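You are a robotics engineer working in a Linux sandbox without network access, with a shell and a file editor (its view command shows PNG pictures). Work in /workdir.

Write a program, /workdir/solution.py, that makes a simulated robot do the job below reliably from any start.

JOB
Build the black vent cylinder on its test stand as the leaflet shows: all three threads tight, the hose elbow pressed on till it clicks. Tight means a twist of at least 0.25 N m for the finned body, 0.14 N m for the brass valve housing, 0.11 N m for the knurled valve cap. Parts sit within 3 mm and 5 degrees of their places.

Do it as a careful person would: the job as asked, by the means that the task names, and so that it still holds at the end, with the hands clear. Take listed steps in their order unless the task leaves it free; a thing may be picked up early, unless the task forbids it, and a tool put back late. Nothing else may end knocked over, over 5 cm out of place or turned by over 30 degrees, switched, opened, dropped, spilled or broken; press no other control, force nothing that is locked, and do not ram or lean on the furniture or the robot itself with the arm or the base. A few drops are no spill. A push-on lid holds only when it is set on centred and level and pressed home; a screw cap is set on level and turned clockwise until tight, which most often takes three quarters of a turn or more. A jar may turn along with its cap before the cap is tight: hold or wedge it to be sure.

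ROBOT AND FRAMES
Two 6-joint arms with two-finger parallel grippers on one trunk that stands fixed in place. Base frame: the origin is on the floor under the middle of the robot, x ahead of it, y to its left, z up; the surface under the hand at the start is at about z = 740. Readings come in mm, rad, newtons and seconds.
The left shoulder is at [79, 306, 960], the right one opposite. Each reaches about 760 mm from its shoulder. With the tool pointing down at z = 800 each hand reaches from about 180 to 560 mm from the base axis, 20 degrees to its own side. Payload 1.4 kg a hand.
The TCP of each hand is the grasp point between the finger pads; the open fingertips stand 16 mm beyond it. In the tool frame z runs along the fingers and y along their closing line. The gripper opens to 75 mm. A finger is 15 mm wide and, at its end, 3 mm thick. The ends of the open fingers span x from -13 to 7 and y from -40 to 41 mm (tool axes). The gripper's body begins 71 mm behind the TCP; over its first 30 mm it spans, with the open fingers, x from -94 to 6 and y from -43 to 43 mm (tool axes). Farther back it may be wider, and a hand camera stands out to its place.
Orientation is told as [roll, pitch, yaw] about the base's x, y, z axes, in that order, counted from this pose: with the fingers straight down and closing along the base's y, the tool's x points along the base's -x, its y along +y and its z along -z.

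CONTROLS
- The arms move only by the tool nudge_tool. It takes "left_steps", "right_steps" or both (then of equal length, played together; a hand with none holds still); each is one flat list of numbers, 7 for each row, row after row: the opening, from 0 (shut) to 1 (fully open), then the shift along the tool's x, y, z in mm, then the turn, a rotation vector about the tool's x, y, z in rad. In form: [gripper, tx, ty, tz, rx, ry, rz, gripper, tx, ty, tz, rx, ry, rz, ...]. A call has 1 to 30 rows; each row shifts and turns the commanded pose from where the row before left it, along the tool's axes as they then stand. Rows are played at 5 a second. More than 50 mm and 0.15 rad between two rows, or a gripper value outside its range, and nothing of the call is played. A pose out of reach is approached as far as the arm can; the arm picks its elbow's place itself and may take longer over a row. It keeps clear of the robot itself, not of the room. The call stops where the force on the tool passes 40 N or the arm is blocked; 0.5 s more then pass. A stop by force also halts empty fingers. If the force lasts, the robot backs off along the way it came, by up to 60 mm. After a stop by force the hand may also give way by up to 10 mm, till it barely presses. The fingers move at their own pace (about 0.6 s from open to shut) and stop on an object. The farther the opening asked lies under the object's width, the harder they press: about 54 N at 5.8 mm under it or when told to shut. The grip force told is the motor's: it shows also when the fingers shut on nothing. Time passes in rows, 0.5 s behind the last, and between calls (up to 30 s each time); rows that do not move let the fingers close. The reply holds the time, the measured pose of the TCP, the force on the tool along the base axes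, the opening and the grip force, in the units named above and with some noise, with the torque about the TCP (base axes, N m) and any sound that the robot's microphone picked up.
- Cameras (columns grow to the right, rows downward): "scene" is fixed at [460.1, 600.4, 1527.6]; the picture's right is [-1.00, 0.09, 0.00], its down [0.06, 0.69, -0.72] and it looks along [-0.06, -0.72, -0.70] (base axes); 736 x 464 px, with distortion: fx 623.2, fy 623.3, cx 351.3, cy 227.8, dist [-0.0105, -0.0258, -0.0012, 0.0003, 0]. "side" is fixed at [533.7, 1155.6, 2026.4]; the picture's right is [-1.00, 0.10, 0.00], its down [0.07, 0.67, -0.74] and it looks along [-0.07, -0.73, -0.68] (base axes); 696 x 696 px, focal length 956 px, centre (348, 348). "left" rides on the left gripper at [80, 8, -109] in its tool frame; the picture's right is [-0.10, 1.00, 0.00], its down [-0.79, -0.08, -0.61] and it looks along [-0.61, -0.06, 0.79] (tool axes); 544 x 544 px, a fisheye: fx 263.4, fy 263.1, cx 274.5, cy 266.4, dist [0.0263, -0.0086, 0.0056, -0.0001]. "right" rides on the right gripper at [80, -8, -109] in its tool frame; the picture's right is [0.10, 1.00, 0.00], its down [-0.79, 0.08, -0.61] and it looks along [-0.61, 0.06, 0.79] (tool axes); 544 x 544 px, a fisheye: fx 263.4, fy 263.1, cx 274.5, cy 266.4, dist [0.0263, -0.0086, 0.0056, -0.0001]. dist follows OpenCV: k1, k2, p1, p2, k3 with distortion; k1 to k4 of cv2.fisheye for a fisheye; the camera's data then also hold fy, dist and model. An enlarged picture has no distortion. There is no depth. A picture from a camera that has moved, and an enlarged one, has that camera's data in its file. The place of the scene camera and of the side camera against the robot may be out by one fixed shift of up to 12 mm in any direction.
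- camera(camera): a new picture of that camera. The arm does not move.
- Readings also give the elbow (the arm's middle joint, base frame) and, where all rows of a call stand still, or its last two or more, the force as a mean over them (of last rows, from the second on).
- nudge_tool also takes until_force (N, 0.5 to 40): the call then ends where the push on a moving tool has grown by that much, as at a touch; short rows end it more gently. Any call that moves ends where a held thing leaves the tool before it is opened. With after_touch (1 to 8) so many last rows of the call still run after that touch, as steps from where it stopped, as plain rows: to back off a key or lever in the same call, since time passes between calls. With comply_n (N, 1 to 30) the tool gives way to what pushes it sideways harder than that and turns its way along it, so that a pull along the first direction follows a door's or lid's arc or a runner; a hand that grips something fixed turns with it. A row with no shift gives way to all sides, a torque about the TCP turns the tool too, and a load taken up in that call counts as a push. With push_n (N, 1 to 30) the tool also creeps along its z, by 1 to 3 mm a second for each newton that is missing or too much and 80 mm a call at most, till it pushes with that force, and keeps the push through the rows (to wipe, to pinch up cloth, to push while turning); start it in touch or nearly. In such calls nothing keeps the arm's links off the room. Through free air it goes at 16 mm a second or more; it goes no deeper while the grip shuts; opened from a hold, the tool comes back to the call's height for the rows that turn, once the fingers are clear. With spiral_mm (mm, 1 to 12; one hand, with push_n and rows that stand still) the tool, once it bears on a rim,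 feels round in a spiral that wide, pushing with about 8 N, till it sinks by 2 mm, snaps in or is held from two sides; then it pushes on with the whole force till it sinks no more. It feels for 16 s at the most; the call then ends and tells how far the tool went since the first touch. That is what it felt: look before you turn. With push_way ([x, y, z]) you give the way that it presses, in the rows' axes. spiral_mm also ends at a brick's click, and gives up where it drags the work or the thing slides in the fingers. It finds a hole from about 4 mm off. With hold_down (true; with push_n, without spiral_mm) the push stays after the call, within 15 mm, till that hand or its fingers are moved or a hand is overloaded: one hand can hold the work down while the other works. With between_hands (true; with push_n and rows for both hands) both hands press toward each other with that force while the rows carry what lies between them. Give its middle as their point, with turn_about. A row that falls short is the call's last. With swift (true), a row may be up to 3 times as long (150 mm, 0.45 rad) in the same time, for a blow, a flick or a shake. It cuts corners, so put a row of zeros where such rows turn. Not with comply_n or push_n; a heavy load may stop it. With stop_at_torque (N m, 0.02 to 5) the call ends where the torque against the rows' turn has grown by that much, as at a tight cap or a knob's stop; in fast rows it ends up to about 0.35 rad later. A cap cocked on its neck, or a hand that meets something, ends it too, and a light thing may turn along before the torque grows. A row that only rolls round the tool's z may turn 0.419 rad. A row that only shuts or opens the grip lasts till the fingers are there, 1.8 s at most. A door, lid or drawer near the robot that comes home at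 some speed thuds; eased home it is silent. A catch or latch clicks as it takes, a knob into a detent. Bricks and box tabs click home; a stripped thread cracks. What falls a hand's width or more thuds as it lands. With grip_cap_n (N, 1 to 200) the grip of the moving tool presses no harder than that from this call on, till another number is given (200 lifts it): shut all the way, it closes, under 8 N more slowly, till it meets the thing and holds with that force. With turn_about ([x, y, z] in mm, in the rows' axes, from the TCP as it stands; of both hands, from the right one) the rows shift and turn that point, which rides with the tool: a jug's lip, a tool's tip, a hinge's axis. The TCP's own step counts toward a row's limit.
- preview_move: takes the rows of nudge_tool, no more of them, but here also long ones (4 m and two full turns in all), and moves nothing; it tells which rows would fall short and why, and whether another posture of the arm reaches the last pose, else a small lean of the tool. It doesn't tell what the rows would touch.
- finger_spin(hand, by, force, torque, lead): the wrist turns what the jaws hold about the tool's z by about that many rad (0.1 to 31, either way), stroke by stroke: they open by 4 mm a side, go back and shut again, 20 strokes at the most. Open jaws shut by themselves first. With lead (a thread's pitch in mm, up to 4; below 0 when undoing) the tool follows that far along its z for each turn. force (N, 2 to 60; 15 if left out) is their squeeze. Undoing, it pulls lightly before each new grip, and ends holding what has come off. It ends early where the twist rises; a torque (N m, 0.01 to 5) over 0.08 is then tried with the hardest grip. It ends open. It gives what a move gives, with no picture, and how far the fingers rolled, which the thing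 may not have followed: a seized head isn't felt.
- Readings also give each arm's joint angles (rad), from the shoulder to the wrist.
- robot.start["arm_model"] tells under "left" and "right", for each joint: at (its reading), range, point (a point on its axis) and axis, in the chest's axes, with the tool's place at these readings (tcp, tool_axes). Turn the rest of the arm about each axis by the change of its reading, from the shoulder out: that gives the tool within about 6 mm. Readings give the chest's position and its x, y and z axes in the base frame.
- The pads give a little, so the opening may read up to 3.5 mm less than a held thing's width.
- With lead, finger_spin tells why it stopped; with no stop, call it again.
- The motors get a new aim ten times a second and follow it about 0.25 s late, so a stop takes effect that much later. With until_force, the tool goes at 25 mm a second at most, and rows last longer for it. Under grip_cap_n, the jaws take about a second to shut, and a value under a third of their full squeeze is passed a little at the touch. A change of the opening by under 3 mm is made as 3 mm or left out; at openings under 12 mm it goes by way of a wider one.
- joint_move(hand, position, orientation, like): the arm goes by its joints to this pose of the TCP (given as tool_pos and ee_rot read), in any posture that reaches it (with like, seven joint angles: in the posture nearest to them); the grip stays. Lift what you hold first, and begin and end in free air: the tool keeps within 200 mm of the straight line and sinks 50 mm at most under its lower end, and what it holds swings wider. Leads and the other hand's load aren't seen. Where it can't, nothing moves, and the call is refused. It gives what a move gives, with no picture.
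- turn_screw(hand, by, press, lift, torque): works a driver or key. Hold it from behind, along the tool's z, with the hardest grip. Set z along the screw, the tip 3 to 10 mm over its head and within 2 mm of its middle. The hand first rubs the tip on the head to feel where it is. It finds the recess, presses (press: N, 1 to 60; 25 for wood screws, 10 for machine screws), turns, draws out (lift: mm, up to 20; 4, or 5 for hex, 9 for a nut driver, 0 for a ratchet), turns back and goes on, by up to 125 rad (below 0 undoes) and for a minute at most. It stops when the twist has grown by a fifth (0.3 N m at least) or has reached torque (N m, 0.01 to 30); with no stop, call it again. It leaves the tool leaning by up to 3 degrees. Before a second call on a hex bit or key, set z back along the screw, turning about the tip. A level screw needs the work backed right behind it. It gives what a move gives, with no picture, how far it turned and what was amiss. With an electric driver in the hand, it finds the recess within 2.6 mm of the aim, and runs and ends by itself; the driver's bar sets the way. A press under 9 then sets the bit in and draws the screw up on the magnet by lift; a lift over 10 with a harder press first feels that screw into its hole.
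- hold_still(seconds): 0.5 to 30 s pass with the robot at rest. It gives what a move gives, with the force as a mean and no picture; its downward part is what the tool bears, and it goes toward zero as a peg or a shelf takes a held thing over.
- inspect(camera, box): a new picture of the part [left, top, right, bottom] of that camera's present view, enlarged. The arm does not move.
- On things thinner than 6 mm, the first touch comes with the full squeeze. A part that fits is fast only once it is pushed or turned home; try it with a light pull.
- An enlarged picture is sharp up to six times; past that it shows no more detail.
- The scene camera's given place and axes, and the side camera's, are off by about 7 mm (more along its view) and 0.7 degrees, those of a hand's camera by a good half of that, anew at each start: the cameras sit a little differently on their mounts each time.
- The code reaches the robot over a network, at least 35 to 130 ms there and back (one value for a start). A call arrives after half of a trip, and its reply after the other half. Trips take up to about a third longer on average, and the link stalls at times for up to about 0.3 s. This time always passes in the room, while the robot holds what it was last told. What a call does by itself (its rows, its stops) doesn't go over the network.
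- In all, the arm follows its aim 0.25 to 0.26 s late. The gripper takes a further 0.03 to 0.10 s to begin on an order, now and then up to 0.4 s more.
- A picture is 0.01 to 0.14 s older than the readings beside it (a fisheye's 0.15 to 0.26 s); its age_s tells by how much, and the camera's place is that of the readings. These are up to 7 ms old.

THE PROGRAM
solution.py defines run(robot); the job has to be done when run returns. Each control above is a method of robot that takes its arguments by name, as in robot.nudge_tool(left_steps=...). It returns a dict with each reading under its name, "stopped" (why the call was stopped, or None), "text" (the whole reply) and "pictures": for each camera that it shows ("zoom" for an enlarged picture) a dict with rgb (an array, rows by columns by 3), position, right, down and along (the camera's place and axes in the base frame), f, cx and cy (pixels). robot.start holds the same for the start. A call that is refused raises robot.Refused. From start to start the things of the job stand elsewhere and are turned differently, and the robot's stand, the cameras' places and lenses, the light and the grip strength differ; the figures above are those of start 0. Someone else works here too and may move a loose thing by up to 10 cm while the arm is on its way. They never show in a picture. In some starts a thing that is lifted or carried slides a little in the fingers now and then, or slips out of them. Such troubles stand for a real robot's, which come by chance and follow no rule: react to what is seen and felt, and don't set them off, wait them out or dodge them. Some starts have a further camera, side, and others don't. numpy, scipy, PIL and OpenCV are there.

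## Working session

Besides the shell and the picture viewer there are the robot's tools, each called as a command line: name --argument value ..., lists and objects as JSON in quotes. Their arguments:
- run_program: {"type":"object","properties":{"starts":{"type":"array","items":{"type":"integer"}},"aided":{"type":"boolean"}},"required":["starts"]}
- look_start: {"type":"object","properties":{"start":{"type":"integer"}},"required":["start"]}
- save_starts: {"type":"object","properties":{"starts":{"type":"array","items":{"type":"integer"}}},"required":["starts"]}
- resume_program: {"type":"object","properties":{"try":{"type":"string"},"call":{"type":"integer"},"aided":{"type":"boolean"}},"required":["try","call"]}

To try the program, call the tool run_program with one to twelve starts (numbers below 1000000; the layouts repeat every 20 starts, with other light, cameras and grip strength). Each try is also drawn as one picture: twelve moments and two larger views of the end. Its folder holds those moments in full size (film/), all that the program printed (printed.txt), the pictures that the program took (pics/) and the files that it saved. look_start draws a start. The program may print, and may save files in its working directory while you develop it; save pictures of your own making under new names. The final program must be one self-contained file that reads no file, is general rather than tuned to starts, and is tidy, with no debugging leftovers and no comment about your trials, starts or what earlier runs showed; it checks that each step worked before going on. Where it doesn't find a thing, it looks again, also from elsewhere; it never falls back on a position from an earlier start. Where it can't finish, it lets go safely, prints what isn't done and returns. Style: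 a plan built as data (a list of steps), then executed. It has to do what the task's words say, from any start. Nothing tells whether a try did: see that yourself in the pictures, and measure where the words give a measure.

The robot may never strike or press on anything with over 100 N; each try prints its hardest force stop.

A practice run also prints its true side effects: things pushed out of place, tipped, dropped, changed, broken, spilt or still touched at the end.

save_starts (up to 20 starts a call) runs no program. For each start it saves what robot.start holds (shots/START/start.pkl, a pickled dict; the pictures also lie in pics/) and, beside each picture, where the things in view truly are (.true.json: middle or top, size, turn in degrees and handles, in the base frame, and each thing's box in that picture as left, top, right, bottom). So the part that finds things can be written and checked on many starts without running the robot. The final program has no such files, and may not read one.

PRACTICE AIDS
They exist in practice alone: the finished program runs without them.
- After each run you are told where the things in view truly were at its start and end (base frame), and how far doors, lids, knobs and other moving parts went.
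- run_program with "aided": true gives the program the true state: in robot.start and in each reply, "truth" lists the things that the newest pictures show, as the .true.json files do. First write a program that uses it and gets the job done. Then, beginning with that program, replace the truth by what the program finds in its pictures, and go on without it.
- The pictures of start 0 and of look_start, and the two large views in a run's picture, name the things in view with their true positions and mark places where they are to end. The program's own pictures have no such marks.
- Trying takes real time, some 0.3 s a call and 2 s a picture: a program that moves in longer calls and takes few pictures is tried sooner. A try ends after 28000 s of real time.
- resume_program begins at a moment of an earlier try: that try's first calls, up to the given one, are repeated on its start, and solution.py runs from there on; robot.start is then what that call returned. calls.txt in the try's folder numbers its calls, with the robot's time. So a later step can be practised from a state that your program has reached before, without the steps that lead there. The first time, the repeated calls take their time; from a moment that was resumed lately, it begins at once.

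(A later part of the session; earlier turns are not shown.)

```bash
cd /workdir; cat src/p1_geometry.py src/p2_parts.py
```

```text
"""Builds the black vent cylinder on its test stand; PLAN, at the end, lists the steps.

Edge models of the parts are fitted to the pictures. One Kalman filter turns those sightings into the places of
the parts, the cameras and the hands. Lengths are in mm, angles in rad, forces in N and torques in N m.
"""
import copy
import itertools
from dataclasses import dataclass

import cv2
import numpy as np
from scipy.linalg import block_diag
from scipy.sparse import csr_matrix
from scipy.sparse.csgraph import dijkstra
from scipy.spatial import ConvexHull, KDTree
from scipy.spatial.distance import cdist
from scipy.spatial.transform import Rotation


class Trouble(Exception):
    """A step did not work out."""


# ---------------------------------------------------------------------------------------------------- geometry

TABLE = 740.
TURN = 2 * np.pi
UP = np.array([0., 0., 1.])
FLAT = np.array([1., 1., 0.])
ALL_ROUND = np.arange(24) * TURN / 24


def rot(vector):
    return Rotation.from_rotvec(vector).as_matrix()


def rotvec(matrix):
    return Rotation.from_matrix(matrix).as_rotvec()


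def unit(v):
    return v / np.linalg.norm(v, axis=-1, keepdims=True)


def heading(angle):
    return np.array([np.cos(angle), np.sin(angle), 0.])


def bearing(v):
    return np.arctan2(v[1], v[0])


def wrap(angle, period=TURN):
    return (angle + period / 2) % period - period / 2


def pose(p=(0, 0, 0), R=np.eye(3)):
    T = np.eye(4)
    T[:3, :3], T[:3, 3] = R, p
    return T


def spun(T, angle):
    """T turned about its own z."""
    return T @ pose(R=rot(UP * angle))


def inv(T):
    return pose(-T[:3, :3].T @ T[:3, 3], T[:3, :3].T)


def apply(T, points):
    return np.asarray(points, float) @ T[:3, :3].T + T[:3, 3]


def moved(T, twist):
    """T shifted by twist[:3] and turned about its own origin by twist[3:]."""
    return pose(T[:3, 3] + twist[:3], rot(twist[3:]) @ T[:3, :3])


def twist_to(A, B):
    return np.r_[B[:3, 3] - A[:3, 3], rotvec(B[:3, :3] @ A[:3, :3].T)]


def swung(T, centre, angle):
    """T turned about the upright line through centre."""
    return pose(centre, rot(UP * angle)) @ pose(-centre) @ T


def raised(T, height):
    return pose(UP * height) @ T


def upright(T):
    return T[2, 2] > .9


def between(A, B, share):
    return moved(A, share * twist_to(A, B))


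class Block:
    """An upright box with rounded corners that stands at a place in the frame T, as an obstacle."""

    def __init__(self, T, height, radius=0., half=(0., 0.), at=(0, 0, 0)):
        self.T, self.height, self.radius, self.half = T @ pose(at), height, radius, half

    def distance(self, points):
        p = (points - self.T[:3, 3]) @ self.T[:3, :3]
        x, y = np.abs(p[..., 0]) - self.half[0], np.abs(p[..., 1]) - self.half[1]
        side = np.hypot(np.maximum(x, 0), np.maximum(y, 0)) - self.radius
        over = np.abs(p[..., 2] - self.height / 2) - self.height / 2
        return np.hypot(np.maximum(side, 0), np.maximum(over, 0)) + np.minimum(np.maximum(side, over), 0)


# ------------------------------------------------------------------------------------------------- part models

class Shape:
    """Points along a thing's edges, and the convex solids that hide them."""

    def __init__(self, step, outline_only=False):
        self.step, self.outline_only = step, outline_only
        self.points, self.tangents = np.zeros((0, 3)), np.zeros((0, 3))
        self.cones, self.solids = [], []

    def edge(self, points, tangents):
        self.points, self.tangents = np.vstack([self.points, points]), np.vstack([self.tangents, tangents])
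        return self

    def line(self, a, b):
        span = np.subtract(b, a, dtype=float)
        n = max(round(np.linalg.norm(span) / self.step), 1)
        return self.edge(a + (np.arange(n)[:, None] + .5) / n * span, np.tile(unit(span), (n, 1)))

    def ring(self, radius, z, T=np.eye(4)):
        a = np.linspace(0, TURN, max(round(TURN * radius / self.step), 8), endpoint=False)
        outward = np.c_[np.cos(a), np.sin(a), 0 * a]
        return self.edge(apply(T, radius * outward + z * UP), np.cross(UP, outward) @ T[:3, :3].T)

    def solid(self, corners):
        self.solids.append(np.unique(ConvexHull(corners).equations.round(4), axis=0))
        return self

    def core(self, profile, T=np.eye(4)):
        return self.solid(apply(T, [r * heading(k * TURN / 20) + z * UP for r, z in profile for k in range(20)]))

    def flanks(self, profile, T=np.eye(4)):
        for (r0, z0), (r1, z1) in zip(profile, profile[1:]):
            n = round(1.5 * np.hypot(z1 - z0, r1 - r0) / self.step)
            if n:
                u = (np.arange(n) + .5) / n
                self.cones.append((T, r0 + u * (r1 - r0), z0 + u * (z1 - z0), *unit(np.array([z1 - z0, r0 - r1]))))
        return self

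    def lathe(self, profile, rings=None, T=np.eye(4)):
        """A convex body of revolution from (radius, z) pairs; rings tells which pairs show as edges."""
        for i in range(len(profile)) if rings is None else rings:
            self.ring(*profile[i], T)
        return self.flanks(profile, T).core(profile, T)

    def prism(self, corners, z0, z1, top_only=False):
        for a, b in zip(corners, np.roll(corners, -1, 0)):
            self.line([*a, z1], [*b, z1])
            if not top_only:
                self.line([*a, z0], [*b, z0]).line([*a, z0], [*a, z1])
        return self.solid([(*a, z) for a in corners for z in (z0, z1)])

    def hides(self, eye, points, grow=-.1):
        hidden = np.zeros(len(points), bool)
        for planes in self.solids:
            rate = (eye - points) @ planes[:, :3].T + 1e-9
            t = (grow - planes[:, 3] - points @ planes[:, :3].T) / rate
            hidden |= np.where(rate < 0, t, 0).max(1) < np.where(rate > 0, t, 1).min(1)
        return hidden

    def contour(self, eye):
        """The points and tangents of all edges and silhouettes that show from eye."""
        points, tangents = [self.points], [self.tangents]
        for T, r, z, nr, nz in self.cones:
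            e = apply(inv(T), eye)
            c = (nr * r[0] + nz * (z[0] - e[2])) / (nr * np.hypot(e[0], e[1]) + 1e-9)
            for side in (1, -1) if abs(c) < .98 else ():
                outward = heading(bearing(e) + side * np.arccos(c))
                points.append(apply(T, r[:, None] * outward + z[:, None] * UP))
                tangents.append(np.tile(T[:3, :3] @ (nr * UP - nz * outward), (len(r), 1)))
        points, tangents = np.vstack(points), np.vstack(tangents)
        shown = ~self.hides(eye, points)
        if self.outline_only:
            shown &= ~self.hides(2 * points - eye, points)
        return points[shown], tangents[shown]


def rectangle(x0, x1, y0, y1):
    return np.array([(x0, y0), (x1, y0), (x1, y1), (x0, y1)])


def body_shape():
    shape = Shape(2).lathe([(26.75, 0), (26.75, 13)], [0]).lathe([(17, 110), (17, 123)], [1]).ring(7.27, 123)
    for k in range(12):
        shape.prism(rectangle(18, 28.8, -1.8, 1.8) @ rot(UP * k * TURN / 12)[:2, :2], 13, 108, top_only=True)
    return shape.flanks([(28.5, 13), (28.5, 108)]).core([(22, 13), (22, 105)])


def hand_shape(opening):
    shape = Shape(1)
    for side in (1, -1):
        tip, middle, root = ([(x, side * (opening / 2 + y), z) for x in (back, 7) for y in (0, thickness)]
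                             for back, thickness, z in ((-8, 2, 16), (-25, 8, -12), (-80, 32, -66)))
        shape.solid(tip + middle).solid(middle + root)
    shape.solid(list(itertools.product((-94, 6), (-48, 48), (-66, -96))))
    return shape.solid(list(itertools.product((-76, -12), (-32, 32), (-96, -240))))


SHEET = pose((0, -96, 0), rot([-.48, 0, 0]))
BARB = pose((0, 0, 16.66), rot([0, TURN / 4, 0]))


def leaflet_shape():
    """The edges of the sheet and of the dark picture on it."""
    shape = Shape(8)
    for box in ((-210, 210, 0, 297), (85, 167, 11, 78)):
        corners = apply(SHEET, [(x, 0, z) for x, z in rectangle(*box)])
        for a, b in zip(corners, np.roll(corners, -1, 0)):
            shape.line(a, b)
    return shape


class Hold:
    """How the fingers take a thing: how low their tips reach, its width there, their force and from which yaws."""

    def __init__(self, low, width, squeeze, yaws=ALL_ROUND, off_axis=0.):
        self.low, self.width, self.squeeze, self.yaws = low, width, squeeze, yaws
        self.centre, self.opening = np.array([off_axis, 0, low + 7]), min(width + 20, WIDEST)

    def fits(self, width):
        return -min(4, .6 * self.width) < width - self.width < 2.5


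@dataclass
class Kind:
    """What is known of a thing beforehand. Its origin is the middle of its foot and z is its axis."""
    shape: Shape
    height: float
    radius: float
    colour: str
    clear: float             # the share of its model's edges that a good picture shows
    hold: Hold = None
    bulk: list = None       # the blocks that it fills, if it is no plain cylinder
    period: float = 0        # the turn after which it looks the same again; 0 if round
    views: int = 1           # how many turns within the period have to be tried
    grain: float = 0         # the gap between its wires, if it shows only as a patch of texture
    weight: float = 0
    lift: float = 0          # its height above the table as it is laid out
    falls: list = ()         # the ways in which it may lie when it has fallen: (tilt, turn about its axis)
    across: Hold = None      # a second hold, if it has one; the only one once it has fallen

    @property
    def extent(self):
        return np.hypot(*self.shape.points.T[:2]).max()

    @property
    def headroom(self):
        return self.height - self.hold.low

    def blocks(self, T):
        return [Block(T, *size) for size in self.bulk or [(self.height, self.radius)]]

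    def postures(self, fallen):
        """Its poses as it stands on a spot of the table and, if it may have fallen, as it lies there."""
        postures = [spun(pose(UP * self.lift), spin) for spin in self.spins()]
        for tilt, spin in self.falls if fallen else ():
            R = rot([0, tilt, 0]) @ rot(UP * spin)
            T = pose(-R[:, 2] * FLAT * self.height / 2 - UP * (self.shape.points @ R[2]).min(), R)
            postures += [swung(T, np.zeros(3), yaw) for yaw in (ALL_ROUND if tilt else [0])]
        return postures

    def spins(self, limit=TURN):
        """Turns about its axis, up to a limit either way, close enough for one of them to match."""
        span = min(self.period, 2 * limit)
        count = int(np.ceil(self.views * span / self.period)) if span else 1
        return (np.arange(count) - (count - 1) / 2) * span / count


FULL = 200
WIDEST = 75.
ON_ITS_SIDE = [(TURN / 4, 0)]
PINS = [(55, 29), (30, -28)]
KINDS = {
    "washer": Kind(Shape(1.5).lathe([(26.5, 0), (26.5, 4)]).ring(12.55, 4),
                   4, 26.5, "red", .78, Hold(-4.5, 53, 15), lift=22, falls=[(0, 0), (.2, 0), (.45, 0), (.8, 0)]),
    "board": Kind(Shape(4).prism(rectangle(-80, 80, -55, 55), 0, 16),
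                  26, 0, "green", .8, period=TURN / 2, views=18,
                  bulk=[(16, 0, (80, 55)), *((26, 5, (0, 0), (k * x, k * y, 0)) for x, y in PINS for k in (1, -1))]),
    "stand": Kind(Shape(2.5).prism(rectangle(-59.7, 59.7, -49.7, 49.7), 1.9, 17)
                  .lathe([(19.45, 17), (19.45, 56), (17, 60)]).ring(16.2, 60),
                  60, 19.5, "plain", .67, Hold(28, 39, FULL), [(17, 0, (60, 50)), (60, 19.5)], period=TURN / 2, views=18),
    "body": Kind(body_shape(), 123, 29, "black", .58, Hold(82, 57.5, FULL), period=TURN / 12, views=4, weight=4.4,
                 falls=ON_ITS_SIDE),
    "sleeve": Kind(Shape(2).lathe([(26.75, 0), (26.75, 58)]).lathe([(12, 58), (12, 71), (11, 72)], [0, 2]).ring(5, 72),
                   72, 27, "black", .83, Hold(32, 53.5, FULL), weight=1.5, falls=ON_ITS_SIDE),
    "cap": Kind(Shape(1).lathe([(12.97, 0), (12.97, 22.5), (11.5, 24)]).lathe([(4, 24), (4, 32.8), (2.8, 34)])
                .ring(2, 34), 34, 13, "brass", .73, Hold(7, 26, FULL), weight=.5, falls=ON_ITS_SIDE),
    "housing": Kind(Shape(1).lathe([(6, 0), (6, 9.6)], [0])
                    .prism([13.9 * heading((k + .5) * TURN / 6)[:2] for k in range(6)], 9.6, 23.6)
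                    .core([(8.7, 23.6), (8.7, 26.6)]).lathe([(9.7, 26.6), (9.7, 37), (9.1, 37.8)], [2]).ring(6.9, 37.8),
                    37.8, 13.9, "brass", .72, Hold(11, 25.7, FULL, ALL_ROUND[::4]), period=TURN / 6, views=5, weight=.7,
                    falls=[(TURN / 4, TURN / 12)]),
    "elbow": Kind(Shape(.8).lathe([(8, 0), (8, 21), (6, 23)]).lathe([(4.1, 8), (4.1, 20), (3.1, 24)], [2], BARB),
                  23, 8, "blue", .68, Hold(5, 16, FULL, ALL_ROUND[abs(np.sin(ALL_ROUND)) < .3]),
                  [(23, 8), (9, 4, (8, 0), (12, 0, 12))], period=TURN, views=16,
                  falls=[(TURN / 4, 1.36), (TURN / 4, -1.36)], across=Hold(8.5, 32, FULL, ALL_ROUND[6::12], off_axis=8)),
    "poppet": Kind(Shape(.7).lathe([(5.42, 0), (5.42, 5.2)]).lathe([(2.5, 5.2), (2.5, 25), (1.6, 26.1)], [0, 2]),
                   26, 5.5, "plain", .7, Hold(13, 5, 25), falls=[(1.72, 0)]),
    "spring": Kind(Shape(.7, outline_only=True).lathe([(4.9, .1), (4.9, 22.9)]),
                   23, 5, "plain", .65, Hold(11, 9.8, 20), grain=3.2, falls=ON_ITS_SIDE),
    "leaflet": Kind(leaflet_shape(), 265, 0, "plain", .72, period=TURN, views=60,
                    bulk=[(53 * (k + 1), 0, (210, 96 - 14 * k), (0, 14 * k, 0)) for k in range(5)]),
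}
```

```bash
cd /workdir; cat src/p3_vision.py src/p4_estimator.py
```

```text
# ------------------------------------------------------------------------------------------------------ vision

COLOURS = {
    "red": lambda red, green, blue: (red > 1.3 * green) & (red > 1.4 * blue),
    "brass": lambda red, green, blue: (red > 1.3 * blue) & (green > 1.2 * blue),
    "blue": lambda red, green, blue: blue > 1.3 * red,
    "green": lambda red, green, blue: green > 1.05 * red,
    "black": lambda red, green, blue: green < 130,
    "plain": lambda red, green, blue: blue < 1.7 * red,
}


def crop(image, corner, size):
    return cv2.warpAffine(image, np.c_[np.eye(2), -corner], tuple(map(int, size)), flags=cv2.INTER_NEAREST)


def shifts_within(reach):
    return np.dstack(np.meshgrid(*(np.arange(-r, r + 1.) for r in reach)))


class View:
    """A picture, its lens and the frame of the camera that took it."""

    def __init__(self, picture, camera):
        self.camera = camera
        self.rgb = np.asarray(picture["rgb"])
        self.size = np.array(self.rgb.shape[1::-1])
        self.focal = np.array([picture["f"], picture.get("fy", picture["f"])])
        self.centre = np.array([picture["cx"], picture["cy"]]) - .5
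        self.fisheye = picture.get("model") == "fisheye"
        self.dist = picture.get("dist")
        self.cache = {}

    def project(self, points):
        """Pixels of points given in the camera's frame."""
        k = self.dist
        if self.fisheye:
            r = np.hypot(points[..., 0], points[..., 1]) + 1e-9
            angle = np.arctan2(r, points[..., 2])
            xy = points[..., :2] * (angle * np.polyval([*k[3::-1], 1], angle ** 2) / r)[..., None]
        else:
            xy = points[..., :2] / np.maximum(points[..., 2:], 1e-3)
            if k is not None:
                r2 = np.minimum((xy ** 2).sum(-1, keepdims=True), 1.2)
                skew = np.array([k[3], k[2]])
                xy = xy * (np.polyval([k[4], k[1], k[0], 1], r2) + 2 * (xy @ skew)[..., None]) + r2 * skew
        return xy * self.focal + self.centre

    def slopes(self, points):
        """How the pixels of points change as the points shift: (..., 2, 3)."""
        here = self.project(points)
        return np.stack([(self.project(points + step) - here) / .01 for step in .01 * np.eye(3)], -1)

    def inside(self, pixels, margin=3):
        inside = np.all((pixels > margin) & (pixels < self.size - 1 - margin), -1)
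        if self.fisheye:
            inside &= np.linalg.norm(pixels - self.centre, axis=-1) < 1.1 * self.focal[0] - margin
        return inside

    def shrunk(self, factor):
        """The same view with pixels about factor times as large."""
        level = round(2 * np.log2(max(factor, 1)))
        if level and ("shrunk", level) not in self.cache:
            small = self.cache["shrunk", level] = copy.copy(self)
            small.size, small.cache = np.ceil(self.size / 2 ** (level / 2)).astype(int), {}
            small.rgb = cv2.resize(self.rgb, tuple(map(int, small.size)), interpolation=cv2.INTER_AREA)
            scale = small.size / self.size
            small.focal, small.centre = self.focal * scale, (self.centre + .5) * scale - .5
        return self.cache.get(("shrunk", level), self)

    def suited(self, kind, distance, density):
        """The view in which to seek a kind of thing, with about density pixels to each step of its model."""
        view = self.shrunk(kind.shape.step * self.focal[0] / distance / density)
        if not kind.grain:
            return view
        size = int(kind.grain / 2 * view.focal[0] / distance) * 2 + 1
        if ("texture", size) not in view.cache:
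            disc, grey = cv2.getStructuringElement(cv2.MORPH_ELLIPSE, (size, size)), view.smooth(.5).mean(2)
            closed, opened = (cv2.morphologyEx(grey, way, disc) for way in (cv2.MORPH_CLOSE, cv2.MORPH_OPEN))
            texture = view.cache["texture", size] = copy.copy(view)
            texture.rgb, texture.cache = np.dstack(3 * [closed - opened]), {}
        return view.cache["texture", size]

    def smooth(self, sigma):
        if sigma not in self.cache:
            self.cache[sigma] = cv2.GaussianBlur(16 * np.sqrt(self.rgb.astype(np.float32) + 10), (0, 0), sigma)
        return self.cache[sigma]

    def sample(self, pixels, sigma):
        """Smoothed colours at a two-dimensional array of pixels."""
        return cv2.remap(self.smooth(sigma), pixels.astype(np.float32), None, cv2.INTER_LINEAR,
                         borderMode=cv2.BORDER_REPLICATE)

    def directions(self):
        """The direction of the edge at each pixel, as a doubled angle weighted by its clearness."""
        if "directions" not in self.cache:
            gx, gy = (cv2.Scharr(self.smooth(.8), -1, *order) / 32 for order in ((1, 0), (0, 1)))
            xx, yy, xy = (gx * gx).sum(2), (gy * gy).sum(2), (gx * gy).sum(2)
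            norm = .6 * (xx + yy + cv2.GaussianBlur(xx + yy, (0, 0), 2)) + 8
            self.cache["directions"] = np.dstack([(xx - yy) / norm, 2 * xy / norm])
        return self.cache["directions"]

    def tinted(self, colour):
        """Where the picture has a colour."""
        if colour not in self.cache:
            mask = COLOURS[colour](*np.moveaxis(self.smooth(.8) ** 2 / 256, 2, 0))
            self.cache[colour] = np.uint8(cv2.blur(np.float32(mask), (7, 7)) > .25)
        return self.cache[colour]

    def match(self, pixels, normals, reach):
        """How well a contour lies on the picture's edges at each shift of up to reach pixels."""
        if len(pixels) < 12:
            return np.zeros(2 * reach[::-1] + 1)
        spots = np.round(pixels).astype(int)
        corner = spots.min(0)
        spots -= corner
        size = spots.max(0) + 1
        template = np.zeros((size[1], size[0], 2), np.float32)
        nx, ny = normals.T
        np.add.at(template, (spots[:, 1], spots[:, 0]), np.c_[nx * nx - ny * ny, 2 * nx * ny])
        window = crop(self.directions(), corner - reach, size + 2 * reach)
        return cv2.matchTemplate(window, template, cv2.TM_CCORR) / len(spots)

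    def seek_edges(self, pixels, normals, reach):
        """For each contour point: how far along its normal the likeliest edge lies, and how clear that is."""
        offsets = np.arange(-2 * reach - 2, 2 * reach + 3) / 2
        line = pixels[:, None] + offsets[:, None] * normals[:, None]
        left, middle, right = (self.sample(line + side * normals[:, None, ::-1] * [1, -1], .7) for side in (-1, 0, 1))
        mean = (left + middle + right) / 3
        across = np.linalg.norm(mean[:, 2:] - mean[:, :-2], axis=2)
        along = np.linalg.norm(left - right, axis=2)[:, 2:-2]
        contrast = across[:, 1:-1]
        peak = (contrast >= across[:, 2:]) & (contrast > across[:, :-2])
        clearness = peak * contrast ** 2 / (contrast ** 2 + 6 + along ** 2)
        best = np.argmax(clearness * contrast ** .3 * np.exp(-1.5 * (offsets[2:-2] / reach) ** 2), 1)
        rows = np.arange(len(pixels))
        a, b, c = (across[rows, best + k] for k in range(3))
        fraction = np.clip(.5 * (a - c) / np.minimum(a - 2 * b + c, -1e-6), -.5, .5)
        return offsets[best + 2] + fraction / 2, clearness[rows, best]

    def trace(self, shape, M, screens=(), margin=3):
        """The contour of a shape at the pose M in the camera's frame: points, pixels, normals, share in sight."""
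        points, tangents = shape.contour(inv(M)[:3, 3])
        points = apply(M, points)
        pixels = self.project(points)
        shown = self.inside(pixels, margin)
        for screen, from_camera, grow in screens:
            shown &= ~screen.hides(from_camera[:3, 3], apply(from_camera, points), grow)
        along = unit(self.project(points + .05 * tangents @ M[:3, :3].T) - pixels + 1e-12)
        return points[shown], pixels[shown], along[shown, ::-1] * [-1, 1], shown.mean()


@dataclass
class Sighting:
    """A fitted model: its twist from the expected pose (camera axes), and what the edges tell about that twist."""
    quality: float = 0
    share: float = 0
    twist: np.ndarray = None
    information: np.ndarray = None
    evidence: np.ndarray = None
    spin: float = 0


def edge_slopes(view, points, normals, origin):
    """How far each contour point moves along its normal as the thing shifts and turns about origin."""
    gradient = np.einsum("ni,nij->nj", normals, view.slopes(points))
    return np.c_[gradient, np.cross(points - origin, gradient)]


def refine(view, shape, M, spread, twist, scale, screens):
    """Pulls a model onto the picture's edges, from coarse to fine."""
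    prior = np.linalg.inv(spread)
    for factor, reach in ((scale, 4), (scale, 3), (scale ** .5, 3), (1, 3), (1, 2), (1, 2)):
        level, now = view.shrunk(factor), moved(M, twist)
        points, pixels, normals, share = level.trace(shape, now, screens)
        if len(points) < 12:
            return Sighting()
        gaps, clearness = level.seek_edges(pixels, normals, reach)
        slopes = edge_slopes(level, points, normals, now[:3, 3])
        for _ in range(5):
            weights = clearness / (1 + (4 * gaps / reach) ** 2) ** 1.5
            weighted = slopes.T * weights
            step = np.linalg.solve(weighted @ slopes + prior, weighted @ gaps - prior @ twist)
            twist, gaps = twist + step, gaps - slopes @ step
    pixel_error = np.hypot(.3, .15 * view.focal[0] / M[2, 3])
    trust = 10 * share / len(points) / pixel_error ** 2
    information = trust * weighted @ slopes
    return Sighting(np.mean(clearness * np.exp(-gaps ** 2 / 2)), share, twist, information,
                    information @ twist + trust * weighted @ gaps)


def fit(view, kind, M, spread, spins, screens):
    """The best sighting of a thing that lies within a spread of the pose M in the camera's frame."""
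    points, _, normals, _ = view.trace(kind.shape, M, screens, margin=-np.inf)
    shift = edge_slopes(view, np.tile(points.mean(0), (2, 1)), np.eye(2), M[:3, 3])
    scatter = shift @ spread @ shift.T + .1 * np.eye(2)
    gain = spread @ shift.T @ np.linalg.inv(scatter)
    rest = np.linalg.cholesky(spread - gain @ shift @ spread)
    _, blurs, modes = np.linalg.svd(edge_slopes(view, points, normals, M[:3, 3]) @ rest, full_matrices=False)
    warps = .7 * modes[:2] @ rest.T
    coarse = view.shrunk(min(np.linalg.norm(blurs) / np.sqrt(len(points)) / 2, 3))
    scale = view.focal[0] / coarse.focal[0]
    reach = (np.minimum(2 * np.sqrt(scatter.diagonal()), 250) / scale).astype(int) + 2
    best = Sighting(twist=np.zeros(6))
    for warp in (0, 0, *warps, *-warps):
        offset = shift @ best.twist
        shifts = (offset + scale * shifts_within(reach)).reshape(-1, 2)
        penalty, matches = .02 * (shifts @ np.linalg.inv(scatter + 2 * np.eye(2)) * shifts).sum(1), []
        for spin in spins:
            _, pixels, normals, _ = coarse.trace(kind.shape, moved(spun(M, spin), gain @ offset + warp), screens)
            scores = coarse.match(pixels, normals, reach).ravel() - penalty
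            matches.append((scores.max(), scores.argmax(), spin))
        _, index, spin = max(matches)
        seen = refine(view, kind.shape, spun(M, spin), spread, gain @ shifts[index] + warp, scale, screens)
        if seen.quality > best.quality and seen.share > .2 and seen.twist @ np.linalg.solve(spread, seen.twist) < 12:
            best, best.spin = seen, spin
        if best.quality > kind.clear:
            break
    return best


def scan(view, kind, spot, postures, span, taken):
    """For each posture, the likeliest (score, pose) of a thing that rests so within span of a spot.

    taken holds the outlines, in the camera's frame, of what is known to be something else.
    """
    to_camera = inv(view.camera.pose())
    middle = apply(to_camera, spot + apply(postures[0], UP * kind.height / 2))
    level = view.suited(kind, middle[2], 1.1)
    slide = level.slopes(middle) @ to_camera[:3, :2]
    reach = (span * np.abs(slide).sum(1)).astype(int) + 1
    shifts = shifts_within(reach)
    within = np.uint8(np.all(np.abs(shifts @ np.linalg.inv(slide).T) <= 1.1 * span, 2))
    for outline in taken:
        cv2.fillConvexPoly(within, cv2.convexHull(np.int32(level.project(outline) - level.project(middle) + reach)), 0)
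    for posture in postures:
        M = to_camera @ pose(spot) @ posture
        probe = level.project(apply(M, (.7 * kind.radius, 0, .4 * kind.height)))
        allowed = within * crop(level.tinted(kind.colour), probe - reach, 2 * reach + 1)
        if not allowed.any():
            continue
        _, pixels, normals, share = level.trace(kind.shape, M, margin=-reach.max())
        scores = level.match(pixels, normals, reach) * allowed * share
        if scores.max() > .3:
            aim, offset = level.project(middle) + shifts.reshape(-1, 2)[scores.argmax()], np.zeros(3)
            for _ in range(3):
                offset[:2] += np.linalg.solve(slide, aim - level.project(middle + to_camera[:3, :3] @ offset))
            yield scores.max(), pose(spot + offset) @ posture


# --------------------------------------------------------------------------------------------------- estimation

class Filter:
    """A Kalman filter over the errors of a tree of frames."""

    def __init__(self):
        self.frames, self.P = [], np.zeros((0, 0))

    def add(self, frame):
        self.frames.append(frame)
        self.P = block_diag(self.P, np.zeros((6, 6)))
        return slice(len(self.P) - 6, len(self.P))

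    def update(self, H, information, evidence):
        gain = self.P @ H.T @ np.linalg.inv(np.eye(len(H)) + information @ H @ self.P @ H.T)
        self.P -= gain @ information @ H @ self.P
        self.P = (self.P + self.P.T) / 2
        for frame in self.frames:
            frame.correct(gain[frame.states] @ evidence)

    def save(self):
        return self.P.copy(), [dict(vars(frame)) for frame in self.frames]

    def restore(self, saved):
        self.P = saved[0].copy()
        for frame, values in zip(self.frames, saved[1]):
            vars(frame).update(values)


class Frame:
    """A pose T in a parent frame. Its error, a twist in the parent's axes, is part of the filter's state."""

    def __init__(self, kalman, parent=None, T=np.eye(4), spread=np.zeros(6)):
        self.kalman, self.states, self.spread = kalman, kalman.add(self), np.array(spread)
        self.reset(parent, T, spread)

    def reset(self, parent, T, spread):
        self.parent, self.T = parent, T
        self.forget(0)
        self.loosen(spread)

    def forget(self, keep):
        self.kalman.P[self.states] *= keep
        self.kalman.P[:, self.states] *= keep

    def loosen(self, spread, twist=np.zeros(6)):
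        """Allows for unseen shifts and turns of about that spread, and for one of about that twist either way."""
        self.kalman.P[self.states, self.states] += np.diag(np.square(spread)) + np.outer(twist, twist)

    def relax(self, keep):
        """For play and flex, which keep only a share of their state through a move."""
        self.T = between(np.eye(4), self.T, keep)
        self.forget(keep)
        self.loosen(self.spread * np.sqrt(1 - keep ** 2))

    def correct(self, error):
        self.T = moved(self.T, error)

    def pose(self):
        return self.parent.pose() @ self.T if self.parent else self.T

    def place(self):
        return self.pose()[:3, 3]

    def own_slopes(self, point):
        return np.block([[np.eye(3), np.cross(point - self.T[:3, 3], np.eye(3))], [np.zeros((3, 3)), np.eye(3)]])

    def slopes(self, point):
        """How a point that rides on this frame shifts and turns with each of the filter's states."""
        J = self.parent.slopes(point) if self.parent else np.zeros((6, len(self.kalman.P)))
        above = self.parent.pose() if self.parent else np.eye(4)
        J[:, self.states] = np.kron(np.eye(2), above[:3, :3]) @ self.own_slopes(apply(inv(above), point))
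        return J


class Camera(Frame):
    def __init__(self, kalman, name, picture, parent, mount, spread):
        u, _, vt = np.linalg.svd(np.transpose([picture["right"], picture["down"], picture["along"]]))
        super().__init__(kalman, parent, inv(mount) @ pose(picture["position"], u @ vt), spread)
        self.name, self.lens = name, View(picture, self)


class Thing(Frame):
    def __init__(self, kalman, name):
        super().__init__(kalman)
        self.name, self.kind, self.known = name, KINDS[name], False
        self.hold, self.taken_from = self.kind.hold, None
        self.seat = None    # (guide, height) of the place that it is on its way to

    def put(self, parent, T, spread, spin=0.):
        self.reset(parent, T, spread)
        self.unsettle(spin)
        self.known = True

    def unsettle(self, spin):
        """Allows for an unseen turn about its own axis."""
        self.loosen(np.zeros(6), np.r_[0, 0, 0, self.T[:3, 2]] * min(spin, self.kind.period / 2))

    def blocks(self):
        return self.kind.blocks(self.pose())
```

```bash
cd /workdir; cat src/p5_arm.py src/p6_cell.py
```

```text
# --------------------------------------------------------------------------------------------------------- arms

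LINKS = np.array([[20, 0, 0], [0, 0, 264], [-60, 0, 245], [0, 0, 74], [0, 0, 0], [44, 0, 166.3]])
AXES = np.eye(3)[[2, 1, 1, 1, 0, 2]]
LOWEST = np.array([-2.4, -1.45, .42, -1.46, -1.46, -1.98])
HIGHEST = np.array([2.4, 1.98, 2.98, 1.46, 1.46, 1.98])
EASE = np.array([.2, .2, .5, .2, .3, .2])
WRIST_MOTOR = 76
STIFFNESS = np.array([80, 80, 80, 10, 10, 10])
DOWN = np.diag([-1., 1., -1.])
PINCH = np.array([-1., 0., 8.])
FINGERTIP = np.array([(-8., 0., 16.), (6., 0., 16.)])
PLATFORM = Block(pose((0, 0, 0)), 890, 0, (150, 450))
FINGER_BALLS = np.array([(0, 1, 12, 4), (-2, 2, 2, 5), (1, 4, -12, 6), (-16, 4, -12, 8), (-4, 8, -30, 10),
                         (-28, 8, -30, 12), (-9, 13, -52, 15), (-35, 13, -52, 15), (-60, 13, -56, 14)], float)
HAND_BALLS = np.array([*itertools.product((-10, -44, -78), (-27, 0, 27), (-77,), (19,)), (-85, 0, -103, 22),
                       *((-44, 0, z, 32) for z in (-115, -150, -185)), (15, 0, -110, 15), (50, 0, -115, 15)], float)


def chain(q):
    """The tool's pose, and the places and axes of the joints, in the arm's own frame."""
    R, p, places, axes = np.eye(3), np.zeros(3), [], []
    for turn, axis, link in zip(rot(AXES * q[:, None]), AXES, LINKS):
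        places.append(p)
        axes.append(R @ axis)
        R = R @ turn
        p = p + R @ link
    return pose(p, R), np.array(places), np.array(axes)


def jacobian(q, point):
    _, places, axes = chain(q)
    return np.c_[np.cross(axes, point - places), axes].T


def angles(T):
    """The joint angles for a pose of the tool; the elbow comes out straight if it lies too far."""
    wrist = apply(T, -LINKS[5])
    yaw = bearing(wrist)
    R = rot(-yaw * UP) @ T[:3, :3]
    pitch = np.arctan2(R[0, 2], R[2, 2]) % TURN
    out = np.hypot(*wrist[:2]) - LINKS[0, 0] - LINKS[3, 2] * np.sin(pitch)
    up = wrist[2] - LINKS[3, 2] * np.cos(pitch)
    upper, fore = np.linalg.norm(LINKS[1:3], axis=1)
    bend = np.arccos(np.clip((out ** 2 + up ** 2 - upper ** 2 - fore ** 2) / (2 * upper * fore), -1, 1))
    shoulder = np.arctan2(out, up) - np.arctan2(fore * np.sin(bend), upper + fore * np.cos(bend))
    elbow = bend - np.arctan2(LINKS[2, 0], LINKS[2, 2])
    return np.array([yaw, shoulder, elbow, pitch - shoulder - elbow, -np.arcsin(R[1, 2]), np.arctan2(*R[1, :2])])


def hand_pose(pinch, yaw, lean):
    """The hand with its fingertips round a point, pointing down but leaning out toward yaw."""
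    R = rot(UP * yaw) @ rot([0, -lean, 0]) @ DOWN
    return pose(pinch - R @ PINCH, R)


def grasp_pose(low, yaw, lean):
    """The hand round an upright axis, with its fingertips reaching down to the point low."""
    return hand_pose(low + UP * ((16 - PINCH[2]) * np.cos(lean) + (6 - PINCH[0]) * np.sin(lean)), yaw, lean)


class Joints(Frame):
    """An arm's chain; its errors are those of the joint readings."""
    q = offsets = np.zeros(6)

    def correct(self, error):
        self.offsets = self.offsets + error
        self.T = chain(self.q + self.offsets)[0]

    def own_slopes(self, point):
        return jacobian(self.q + self.offsets, point)


class Arm:
    """One arm. Poses are true ones as far as the filter knows; joint angles are those that the motors read."""

    def __init__(self, cell, name):
        self.cell, self.name, self.side = cell, name, 1 if name == "left" else -1
        self.root = pose((60, 300 * self.side, 960))
        kalman, start = cell.kalman, cell.robot.start
        self.base = Frame(kalman, None, self.root, (7, 7, 7, .01, .01, .01))
        self.play = Frame(kalman, self.base, spread=(0, 0, 0, 0, 0, .0025))
        self.joints = Joints(kalman, self.play, spread=np.full(6, .03))
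        self.hand = Frame(kalman, self.joints, spread=(.4, .4, .4, .002, .002, .002))
        self.camera = Camera(kalman, name, start["pictures"][name], self.hand, self.root @ self.reading(start),
                             (4, 4, 4, .006, .006, .006))
        self.command, self.sag, self.opening, self.held = self.reading(start), np.zeros(6), WIDEST, None
        self.read(start)
        self.goal, self.retreat, self.fell_short = self.hand.pose(), None, False

    @property
    def other(self):
        return next(arm for arm in self.cell.arms if arm is not self)

    def reading(self, reply):
        R = Rotation.from_euler("xyz", reply[self.name + "_ee_rot"]).as_matrix() @ DOWN
        return inv(self.root) @ pose(reply[self.name + "_tool_pos"], R)

    def read(self, reply):
        q = angles(self.reading(reply))
        change, self.joints.q = q - self.joints.q, q
        self.joints.correct(0)
        self.play.relax(np.exp(-abs(change[0]) / .002))
        self.hand.relax(np.exp(-2 * np.linalg.norm(change)))
        self.width, self.moment = reply[self.name + "_width"], np.array(reply[self.name + "_moment"])

    def facing(self, point):
        return bearing(point - self.base.place())

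    def reach(self, point):
        return np.linalg.norm((point - self.base.place()) * FLAT, axis=-1)

    def solve(self, T):
        return angles(inv(self.play.pose()) @ T @ inv(self.hand.T)) - self.joints.offsets

    def pose_at(self, q):
        return self.play.pose() @ chain(q + self.joints.offsets)[0] @ self.hand.T

    def balls(self, q, opening, laden=True):
        """Spheres (x, y, z, radius) that fill the fingers, the hand, the arm and, if laden, what it holds."""
        T, places, axes = chain(q + self.joints.offsets)
        finger = FINGER_BALLS + (0, opening / 2, 0, 0)
        hand = np.vstack([finger, finger * (1, -1, 1, 1), HAND_BALLS, (88, 8 * self.side, -121, 18)])
        links = [np.linspace(places[k], places[k + 1], n) for k, n in ((1, 6), (2, 7), (3, 3))]
        links = np.vstack([*links, places[4] - WRIST_MOTOR * axes[4]])[2:]
        centres, radii = np.vstack([apply(T, hand[:, :3]), links]), np.r_[hand[:, 3], np.full(len(links), 38)]
        if self.held and laden:
            points = self.held.kind.shape.points
            load = apply(T @ self.held.T, points[::len(points) // 40])
            centres, radii = np.vstack([centres, load]), np.r_[radii, np.zeros(len(load))]
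        return np.c_[apply(self.play.pose(), centres), radii]

    def clearance(self, blocks, opening, beside=None, dip=0.):
        """A function that tells the gap to the blocks, the table and the other arm at given joint angles."""
        others = self.other.balls(self.other.joints.q if beside is None else beside, self.other.opening)
        berth = 15 if beside is None else 0

        def gap(q):
            if np.any(q < LOWEST) or np.any(q > HIGHEST):
                return -np.inf
            balls = self.balls(q, opening, laden=not dip)
            centres, radii = balls[:, :3], balls[:, 3]
            distances = [centres[:, 2] - TABLE + dip, (cdist(centres, others[:, :3]) - others[:, 3]).min(1) - berth,
                         *(block.distance(centres) for block in (PLATFORM, *blocks))]
            return (np.min(distances, 0) - radii).min() if (distances[0] - radii).min() > dip - 2 else -np.inf
        return gap

    def effort(self, gap, *poses):
        """How cramped the worst of some poses is, by its gap and the joints' limits; infinite if it cannot be had."""
        worst = 0
        for q in map(self.solve, poses):
            room, play = gap(q), np.minimum(q - LOWEST, HIGHEST - q)
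            if room < 2 or play.min() < .05:
                return np.inf
            worst = max(worst, max(18 - room, 0) / 8 + 4 * np.maximum(EASE - play, 0).sum() + .15 * np.abs(q[4:]).sum())
        return worst

    def route(self, goal, margin):
        """Joint angles at the corners of a way to goal that keeps a margin to everything; empty if there is none."""
        gap = self.clearance(self.cell.blocks(self.held), self.width)
        stations = [angles(hand_pose(reach * heading(yaw) + UP * up, yaw, lean))
                    for yaw in (self.joints.q[0], goal[0], (self.joints.q[0] + goal[0]) / 2)
                    for reach, up, lean in ((220, 20, .2), (280, 90, .6), (350, -20, .3), (420, 130, .8),
                                            (500, -40, .6), (540, 90, .9))]
        nodes = np.array([np.clip(self.joints.q, LOWEST, HIGHEST), goal, *stations])
        margins = np.minimum([gap(q) for q in nodes], margin)
        cost = cdist(nodes, nodes) + .3
        cost[:, 2:][:, margins[2:] < margin] = np.inf
        while np.isfinite(margins[1]):
            lengths, before = dijkstra(cost, indices=0, return_predecessors=True)
            if np.isinf(lengths[1]):
                break
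            way = [1]
            while way[0]:
                way.insert(0, before[way[0]])
            for a, b in zip(way, way[1:]):
                steps = np.linspace(nodes[a], nodes[b], int(20 * cost[a, b]))[1:-1]
                if any(gap(q) < min(margins[a], margins[b]) - 3 for q in steps):
                    cost[a, b] = np.inf
                    break
            else:
                return list(nodes[way])
        return []

    def target(self, q, force=np.zeros(3)):
        """The pose to command for the soft joints to rest at q while they bear what is held and push with a force."""
        T = chain(q)[0]
        point = apply(T @ self.held.T, UP * self.held.kind.height / 2) if self.held else apply(T, PINCH)
        load = force + UP * (self.held.kind.weight if self.held else 0)
        return chain(q + self.sag + load @ jacobian(q, point)[:3] / 1000 / STIFFNESS)[0]

    def follow(self, path, force=np.zeros(3), **options):
        """Runs through joint angles, one a row. Tells of a stop."""
        rows = []
        for q in [*path, path[-1]]:
            target = self.target(q, force)
            step = twist_to(self.command, target)
            for share in range(int(max(np.linalg.norm(step[:3]) / 48, np.linalg.norm(step[3:]) / .145)) + 1, 0, -1):
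                following = between(self.command, target, 1 / share)
                rows += [self.opening / WIDEST, *twist_to(np.eye(4), inv(self.command) @ following)]
                self.command = following
        self.goal = self.pose_at(path[-1])
        for first in range(0, len(rows), 210):
            stop = self.nudge(rows[first:first + 210], **options)
            if stop or self.fell_short:
                return stop
        return None

    def nudge(self, rows, **options):
        reply = self.cell.call("nudge_tool", **{self.name + "_steps": [float(value) for value in rows]}, **options)
        self.fell_short = "as far as the arm can" in reply["text"]
        if reply["stopped"] or self.fell_short:
            self.command, self.goal = self.reading(reply), self.hand.pose()
        return reply["stopped"]

    def grip(self, opening, force=FULL):
        if self.opening != min(opening, WIDEST):
            self.opening = min(opening, WIDEST)
            self.nudge(2 * [self.opening / WIDEST, 0, 0, 0, 0, 0, 0], grip_cap_n=force)

    def go(self, path, force=np.zeros(3)):
        stop = self.follow(path, force)
        if stop:
            raise Trouble(f"the {self.name} arm was stopped: {stop}")

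    def glide(self, T, pace=12., force=np.zeros(3)):
        """Goes straight to T, by pace mm a row."""
        step = twist_to(self.goal, T)
        count = int(max(np.linalg.norm(step[:3]), 150 * np.linalg.norm(step[3:])) / pace) + 1
        self.go([self.solve(between(self.goal, T, (k + 1) / count)) for k in range(count)], force)

    def trim(self, T, gain=.7):
        """Learns from how far the soft joints have come to rest off T."""
        self.sag = np.clip(self.sag + gain * (self.solve(T) - self.joints.q), -.1, .1)

    def settle(self, T, tolerance=1.):
        """Goes straight to T through free air and corrects till it is there."""
        self.glide(T)
        for _ in range(6):
            if np.linalg.norm(twist_to(self.hand.pose(), T) * (1, 1, .7, 40, 40, 20)) < tolerance:
                break
            self.trim(T)
            self.glide(T)

    def travel(self, T):
        """Goes to T round whatever is in the way."""
        corners, path = self.route(self.solve(T), 22) or self.route(self.solve(T), 12), []
        if not corners:
            raise Trouble(f"the {self.name} arm has no free way")
        self.sag = np.zeros(6)
        self.command = self.target(self.joints.q)
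        for a, b in zip(corners, corners[1:]):
            step = twist_to(chain(a)[0], chain(b)[0])
            u = np.linspace(0, 1, int(max(np.linalg.norm(step[:3]) / 26, np.linalg.norm(step[3:]) / .09)) + 3)[1:]
            path += list(a + np.outer(u * u * (3 - 2 * u), b - a))
        self.go(path)
        if np.linalg.norm(self.hand.place() - T[:3, 3]) > 30:
            raise Trouble(f"the {self.name} arm did not arrive")

    def withdraw(self):
        """Leaves the work by the way that the hand came."""
        if self.retreat is not None:
            self.glide(self.hand.pose())
            if not self.held:
                self.grip(max(self.width + 20, self.opening))
            self.glide(self.retreat)
        self.retreat = None


# ---------------------------------------------------------------------------------------- looking at the work cell

LEEWAY = np.diag([1, 1, 1.5, .015, .015, .015]) ** 2
ON_TABLE = np.array([1, 1, 0, 0, 0, 0])
PATIENCE = 700    # calls to the robot that one attempt at a step may take
SPAN = 60
TILES = [np.array([x, y, TABLE]) for x in (290, 530, 770) for y in range(-600, 601, 4 * SPAN)]
CORNERS = np.array([(-1, -1, 0), (-1, 1, 0), (1, 1, 0), (1, -1, 0)])


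class Cell:
    """The robot and all that it knows of the table."""

    def __init__(self, robot):
        self.robot, self.kalman = robot, Filter()
        self.arms = [Arm(self, "left"), Arm(self, "right")]
        self.cameras = [Camera(self.kalman, name, picture, None, np.eye(4), (9, 9, 9, .012, .012, .012))
                        for name, picture in robot.start["pictures"].items() if name in ("scene", "side")]
        self.cameras += [arm.camera for arm in self.arms]
        self.things = {name: Thing(self.kalman, name) for name in KINDS}
        self.stand = self.things["stand"]
        self.stack, self.fixtures, self.bounds, self.label_hint = [self.stand], [], None, np.zeros(3)
        self.shots, self.resting, self.heard, self.patience = {}, True, "", PATIENCE

    def call(self, control, **arguments):
        self.patience -= 1
        if self.patience < 0:
            raise Trouble("it makes no headway")
        try:
            reply = getattr(self.robot, control)(**arguments)
        except self.robot.Refused as refusal:
            raise Trouble(f"{control} was refused: {refusal}") from refusal
        if "left_tool_pos" in reply:
            self.shots, self.resting = {}, control == "hold_still"
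            self.heard += "".join(line for line in reply["text"].splitlines() if line.startswith("heard"))
            for arm in self.arms:
                arm.read(reply)
        return reply

    def rest(self):
        if not self.resting:
            self.call("hold_still", seconds=.5)

    def others(self, *but):
        return [thing for thing in self.things.values() if thing.known and thing not in but]

    def loose(self):
        """The parts that still stand about."""
        return [thing for thing in self.others(*self.stack) if thing.kind.hold and not thing.parent]

    def nearest_arm(self, thing):
        return min(self.arms, key=lambda arm: arm.reach(thing.place()))

    def stir(self):
        """Allows for the stand to have shifted, and for what it bears to have rocked and turned on the pipe."""
        self.stand.loosen((.4, .4, 0, 0, 0, .005))
        for thing in self.stack[1:2]:
            thing.loosen((.2, .2, 0, .006, .006, 0))
        for thing in self.stack[1:]:
            thing.unsettle(.3)

    def blocks(self, *but):
        return self.fixtures + [block for thing in self.others(*but) for block in thing.blocks()]

    def screens(self, camera, points, *but):
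        """The hands and things that may hide some of the points (camera frame) from a camera."""
        near = [(hand_shape(arm.width + 3.5), arm.hand, 1.) for arm in self.arms]
        near += [(thing.kind.shape, thing, .5) for thing in self.others(*but)]
        near = [(shape, inv(frame.pose()) @ camera.pose(), grow) for shape, frame, grow in near]
        return [(shape, M, grow) for shape, M, grow in near if shape.hides(M[:3, 3], apply(M, points), 5).any()]

    def zoom(self, camera, pixels, margin):
        box = np.clip([pixels.min(0) - margin, pixels.max(0) + margin], 0, camera.lens.size)
        return View(self.call("inspect", camera=camera.name, box=box.ravel().tolist())["pictures"]["zoom"], camera)

    def bearing_on(self, thing, camera):
        """The thing's pose in the camera's frame, and how that changes with the filter's states."""
        to_camera, place = inv(camera.pose()), thing.place()
        return to_camera @ thing.pose(), np.kron(np.eye(2), to_camera[:3, :3]) @ (thing.slopes(place)
                                                                                  - camera.slopes(place))

    def sight(self, thing, camera):
        """Fits a thing in an enlarged picture and learns from it.

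        Tells how clearly it showed, about 1 for a good view; 0 if it did not, and None if it could not.
        """
        self.rest()
        kind, (M, H) = thing.kind, self.bearing_on(thing, camera)
        spread = H @ self.kalman.P @ H.T
        screens = self.screens(camera, apply(M, kind.shape.points), thing)
        points, pixels, _, share = camera.lens.trace(kind.shape, M, screens)
        if share < .25:
            return None
        shift = camera.lens.slopes(M[:3, 3])
        view = self.zoom(camera, pixels, 3 * np.sqrt(np.diag(shift @ spread[:3, :3] @ shift.T)) + 12)
        view = view.suited(kind, points[:, 2].mean(), 4)
        axis = np.r_[0, 0, 0, M[:3, 2]]
        spins = kind.spins(2.5 * np.sqrt(axis @ spread @ axis))
        narrow = np.eye(6) - np.outer(axis, axis) * (1 - 1 / len(spins))
        seen = fit(view, kind, M, 3 * narrow @ spread @ narrow.T + LEEWAY, spins, screens)
        if seen.quality < .7 * kind.clear:
            return 0
        thing.T = spun(thing.T, seen.spin)
        thing.unsettle(abs(seen.spin))
        doubt = np.repeat([.0005 * M[2, 3] + .1 * kind.shape.step + .05 * np.linalg.norm(seen.twist[:3]),
                           .002 + .1 * np.linalg.norm(seen.twist[3:])], 3)
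        damping = np.linalg.inv(np.eye(6) + seen.information * doubt ** 2)
        self.kalman.update(H, damping @ seen.information, damping @ seen.evidence)
        return seen.quality / kind.clear

    def look(self, thing, cameras=None):
        """Sights a thing with all cameras and tells the best result."""
        results = [self.sight(thing, camera) for camera in cameras or self.cameras]
        return max((result for result in results if result is not None), default=None)

    def tile(self, camera, middle):
        """An enlarged picture of a square of the table, or None if the camera does not see it."""
        key = (camera.name, *middle)
        if key not in self.shots:
            steps = np.linspace(-2.3 * SPAN, 2.3 * SPAN, 7)
            points = apply(inv(camera.pose()), middle + list(itertools.product(steps, steps, (0, 40))))
            pixels = camera.lens.project(points)
            shown = camera.lens.inside(pixels)
            self.shots[key] = self.zoom(camera, pixels[shown], 10) if shown.sum() > 8 else None
        return self.shots[key]

    def picture(self, camera):
        if camera.name not in self.shots:
            self.shots[camera.name] = View(self.call("camera", camera=camera.name)["pictures"][camera.name], camera)
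        return self.shots[camera.name]

    def candidates(self, thing, camera, tiles, postures):
        """The poses in which a camera suggests that a thing rests on the tiles, the likeliest first."""
        to_camera, found = inv(camera.pose()), []
        outlines = [apply(other.pose(), other.kind.shape.points) for other in self.others(thing)]
        for middle in tiles:
            taken = [apply(to_camera, points[points[:, 2] > middle[2] - 1]) for points in outlines
                     if points[:, 2].max() > middle[2]]
            view = self.picture(camera) if thing.kind.extent > 25 else self.tile(camera, middle)
            for spot in middle + SPAN * CORNERS if view else ():
                if camera.lens.inside(camera.lens.project(apply(to_camera, spot)), -20):
                    found += scan(view, thing.kind, spot, postures, SPAN, taken)
            if view and thing.kind.extent <= 25:
                view.cache.clear()
        distinct = []
        for _, T in sorted(found, key=lambda entry: -entry[0]):
            twins = [other for other in distinct if np.linalg.norm((other - T)[:3, 3]) < thing.kind.height + 15]
            if len(distinct) < 5 and len(twins) < 3 and all(np.linalg.norm((other - T)[:3, :3]) > .9 or
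                                                            other[:3, 2] @ T[:3, 2] < .85 for other in twins):
                distinct.append(T)
        return distinct

    def suggestions(self, thing, tiles, postures):
        """Yields (camera, poses): on the table and then, for a lost part, in its seat or on top of something."""
        for camera in self.cameras:
            yield camera, self.candidates(thing, camera, tiles, postures)
        for camera in self.cameras if thing.seat else ():
            yield camera, [raised(spun(thing.seat[0].pose(), spin), thing.seat[1]) for spin in thing.kind.spins()[::2]]
        if self.bounds is not None and thing is not self.stand:
            tops = [self.stand.place() + 19 * UP, self.things["board"].place() + 18 * UP,
                    self.stack[-1].place() + (self.stack[-1].kind.height + 2) * UP]
            for camera in self.cameras:
                yield camera, self.candidates(thing, camera, tops, [raised(T, -6) for T in postures])

    def suppose(self, thing, T, camera):
        """Takes it that a thing is where one camera suggests. Tells how clearly the cameras then see it there."""
        step, spread = thing.kind.shape.step, 60 * ON_TABLE
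        if self.bounds is not None:
            spread = spread + ((0, 0, 6, .02, .02, 0) if upright(T) else (0, 0, 6, .08, .08, .15))
        thing.put(None, T, spread, spin=3 * step / thing.kind.extent)
        M, H = self.bearing_on(thing, camera)
        ray = unit(M[:3, 3])
        self.kalman.update(H[:3], (np.eye(3) - np.outer(ray, ray)) / (2 * step) ** 2, np.zeros(3))
        results = [self.sight(thing, camera)]
        results += [self.sight(thing, other) for other in self.cameras if results[0] and other is not camera]
        results = [result for result in results if result is not None]
        return np.mean(results) if np.count_nonzero(results) > 1 else 0

    def find(self, thing, tiles, postures, least=0.):
        """Keeps the clearest match that two cameras agree on, if it is clearer than least."""
        self.rest()
        thing.known = False
        before = self.kalman.save()
        clearest, after = least, before
        for camera, poses in self.suggestions(thing, tiles, postures):
            for T in poses:
                clearness = self.suppose(thing, T, camera) if clearest < (.95 if upright(T) else 1.1) else 0
                if clearness > clearest:
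                    clearest, after = clearness, self.kalman.save()
                self.kalman.restore(before)
            if clearest > .8:
                break
        self.kalman.restore(after)
```

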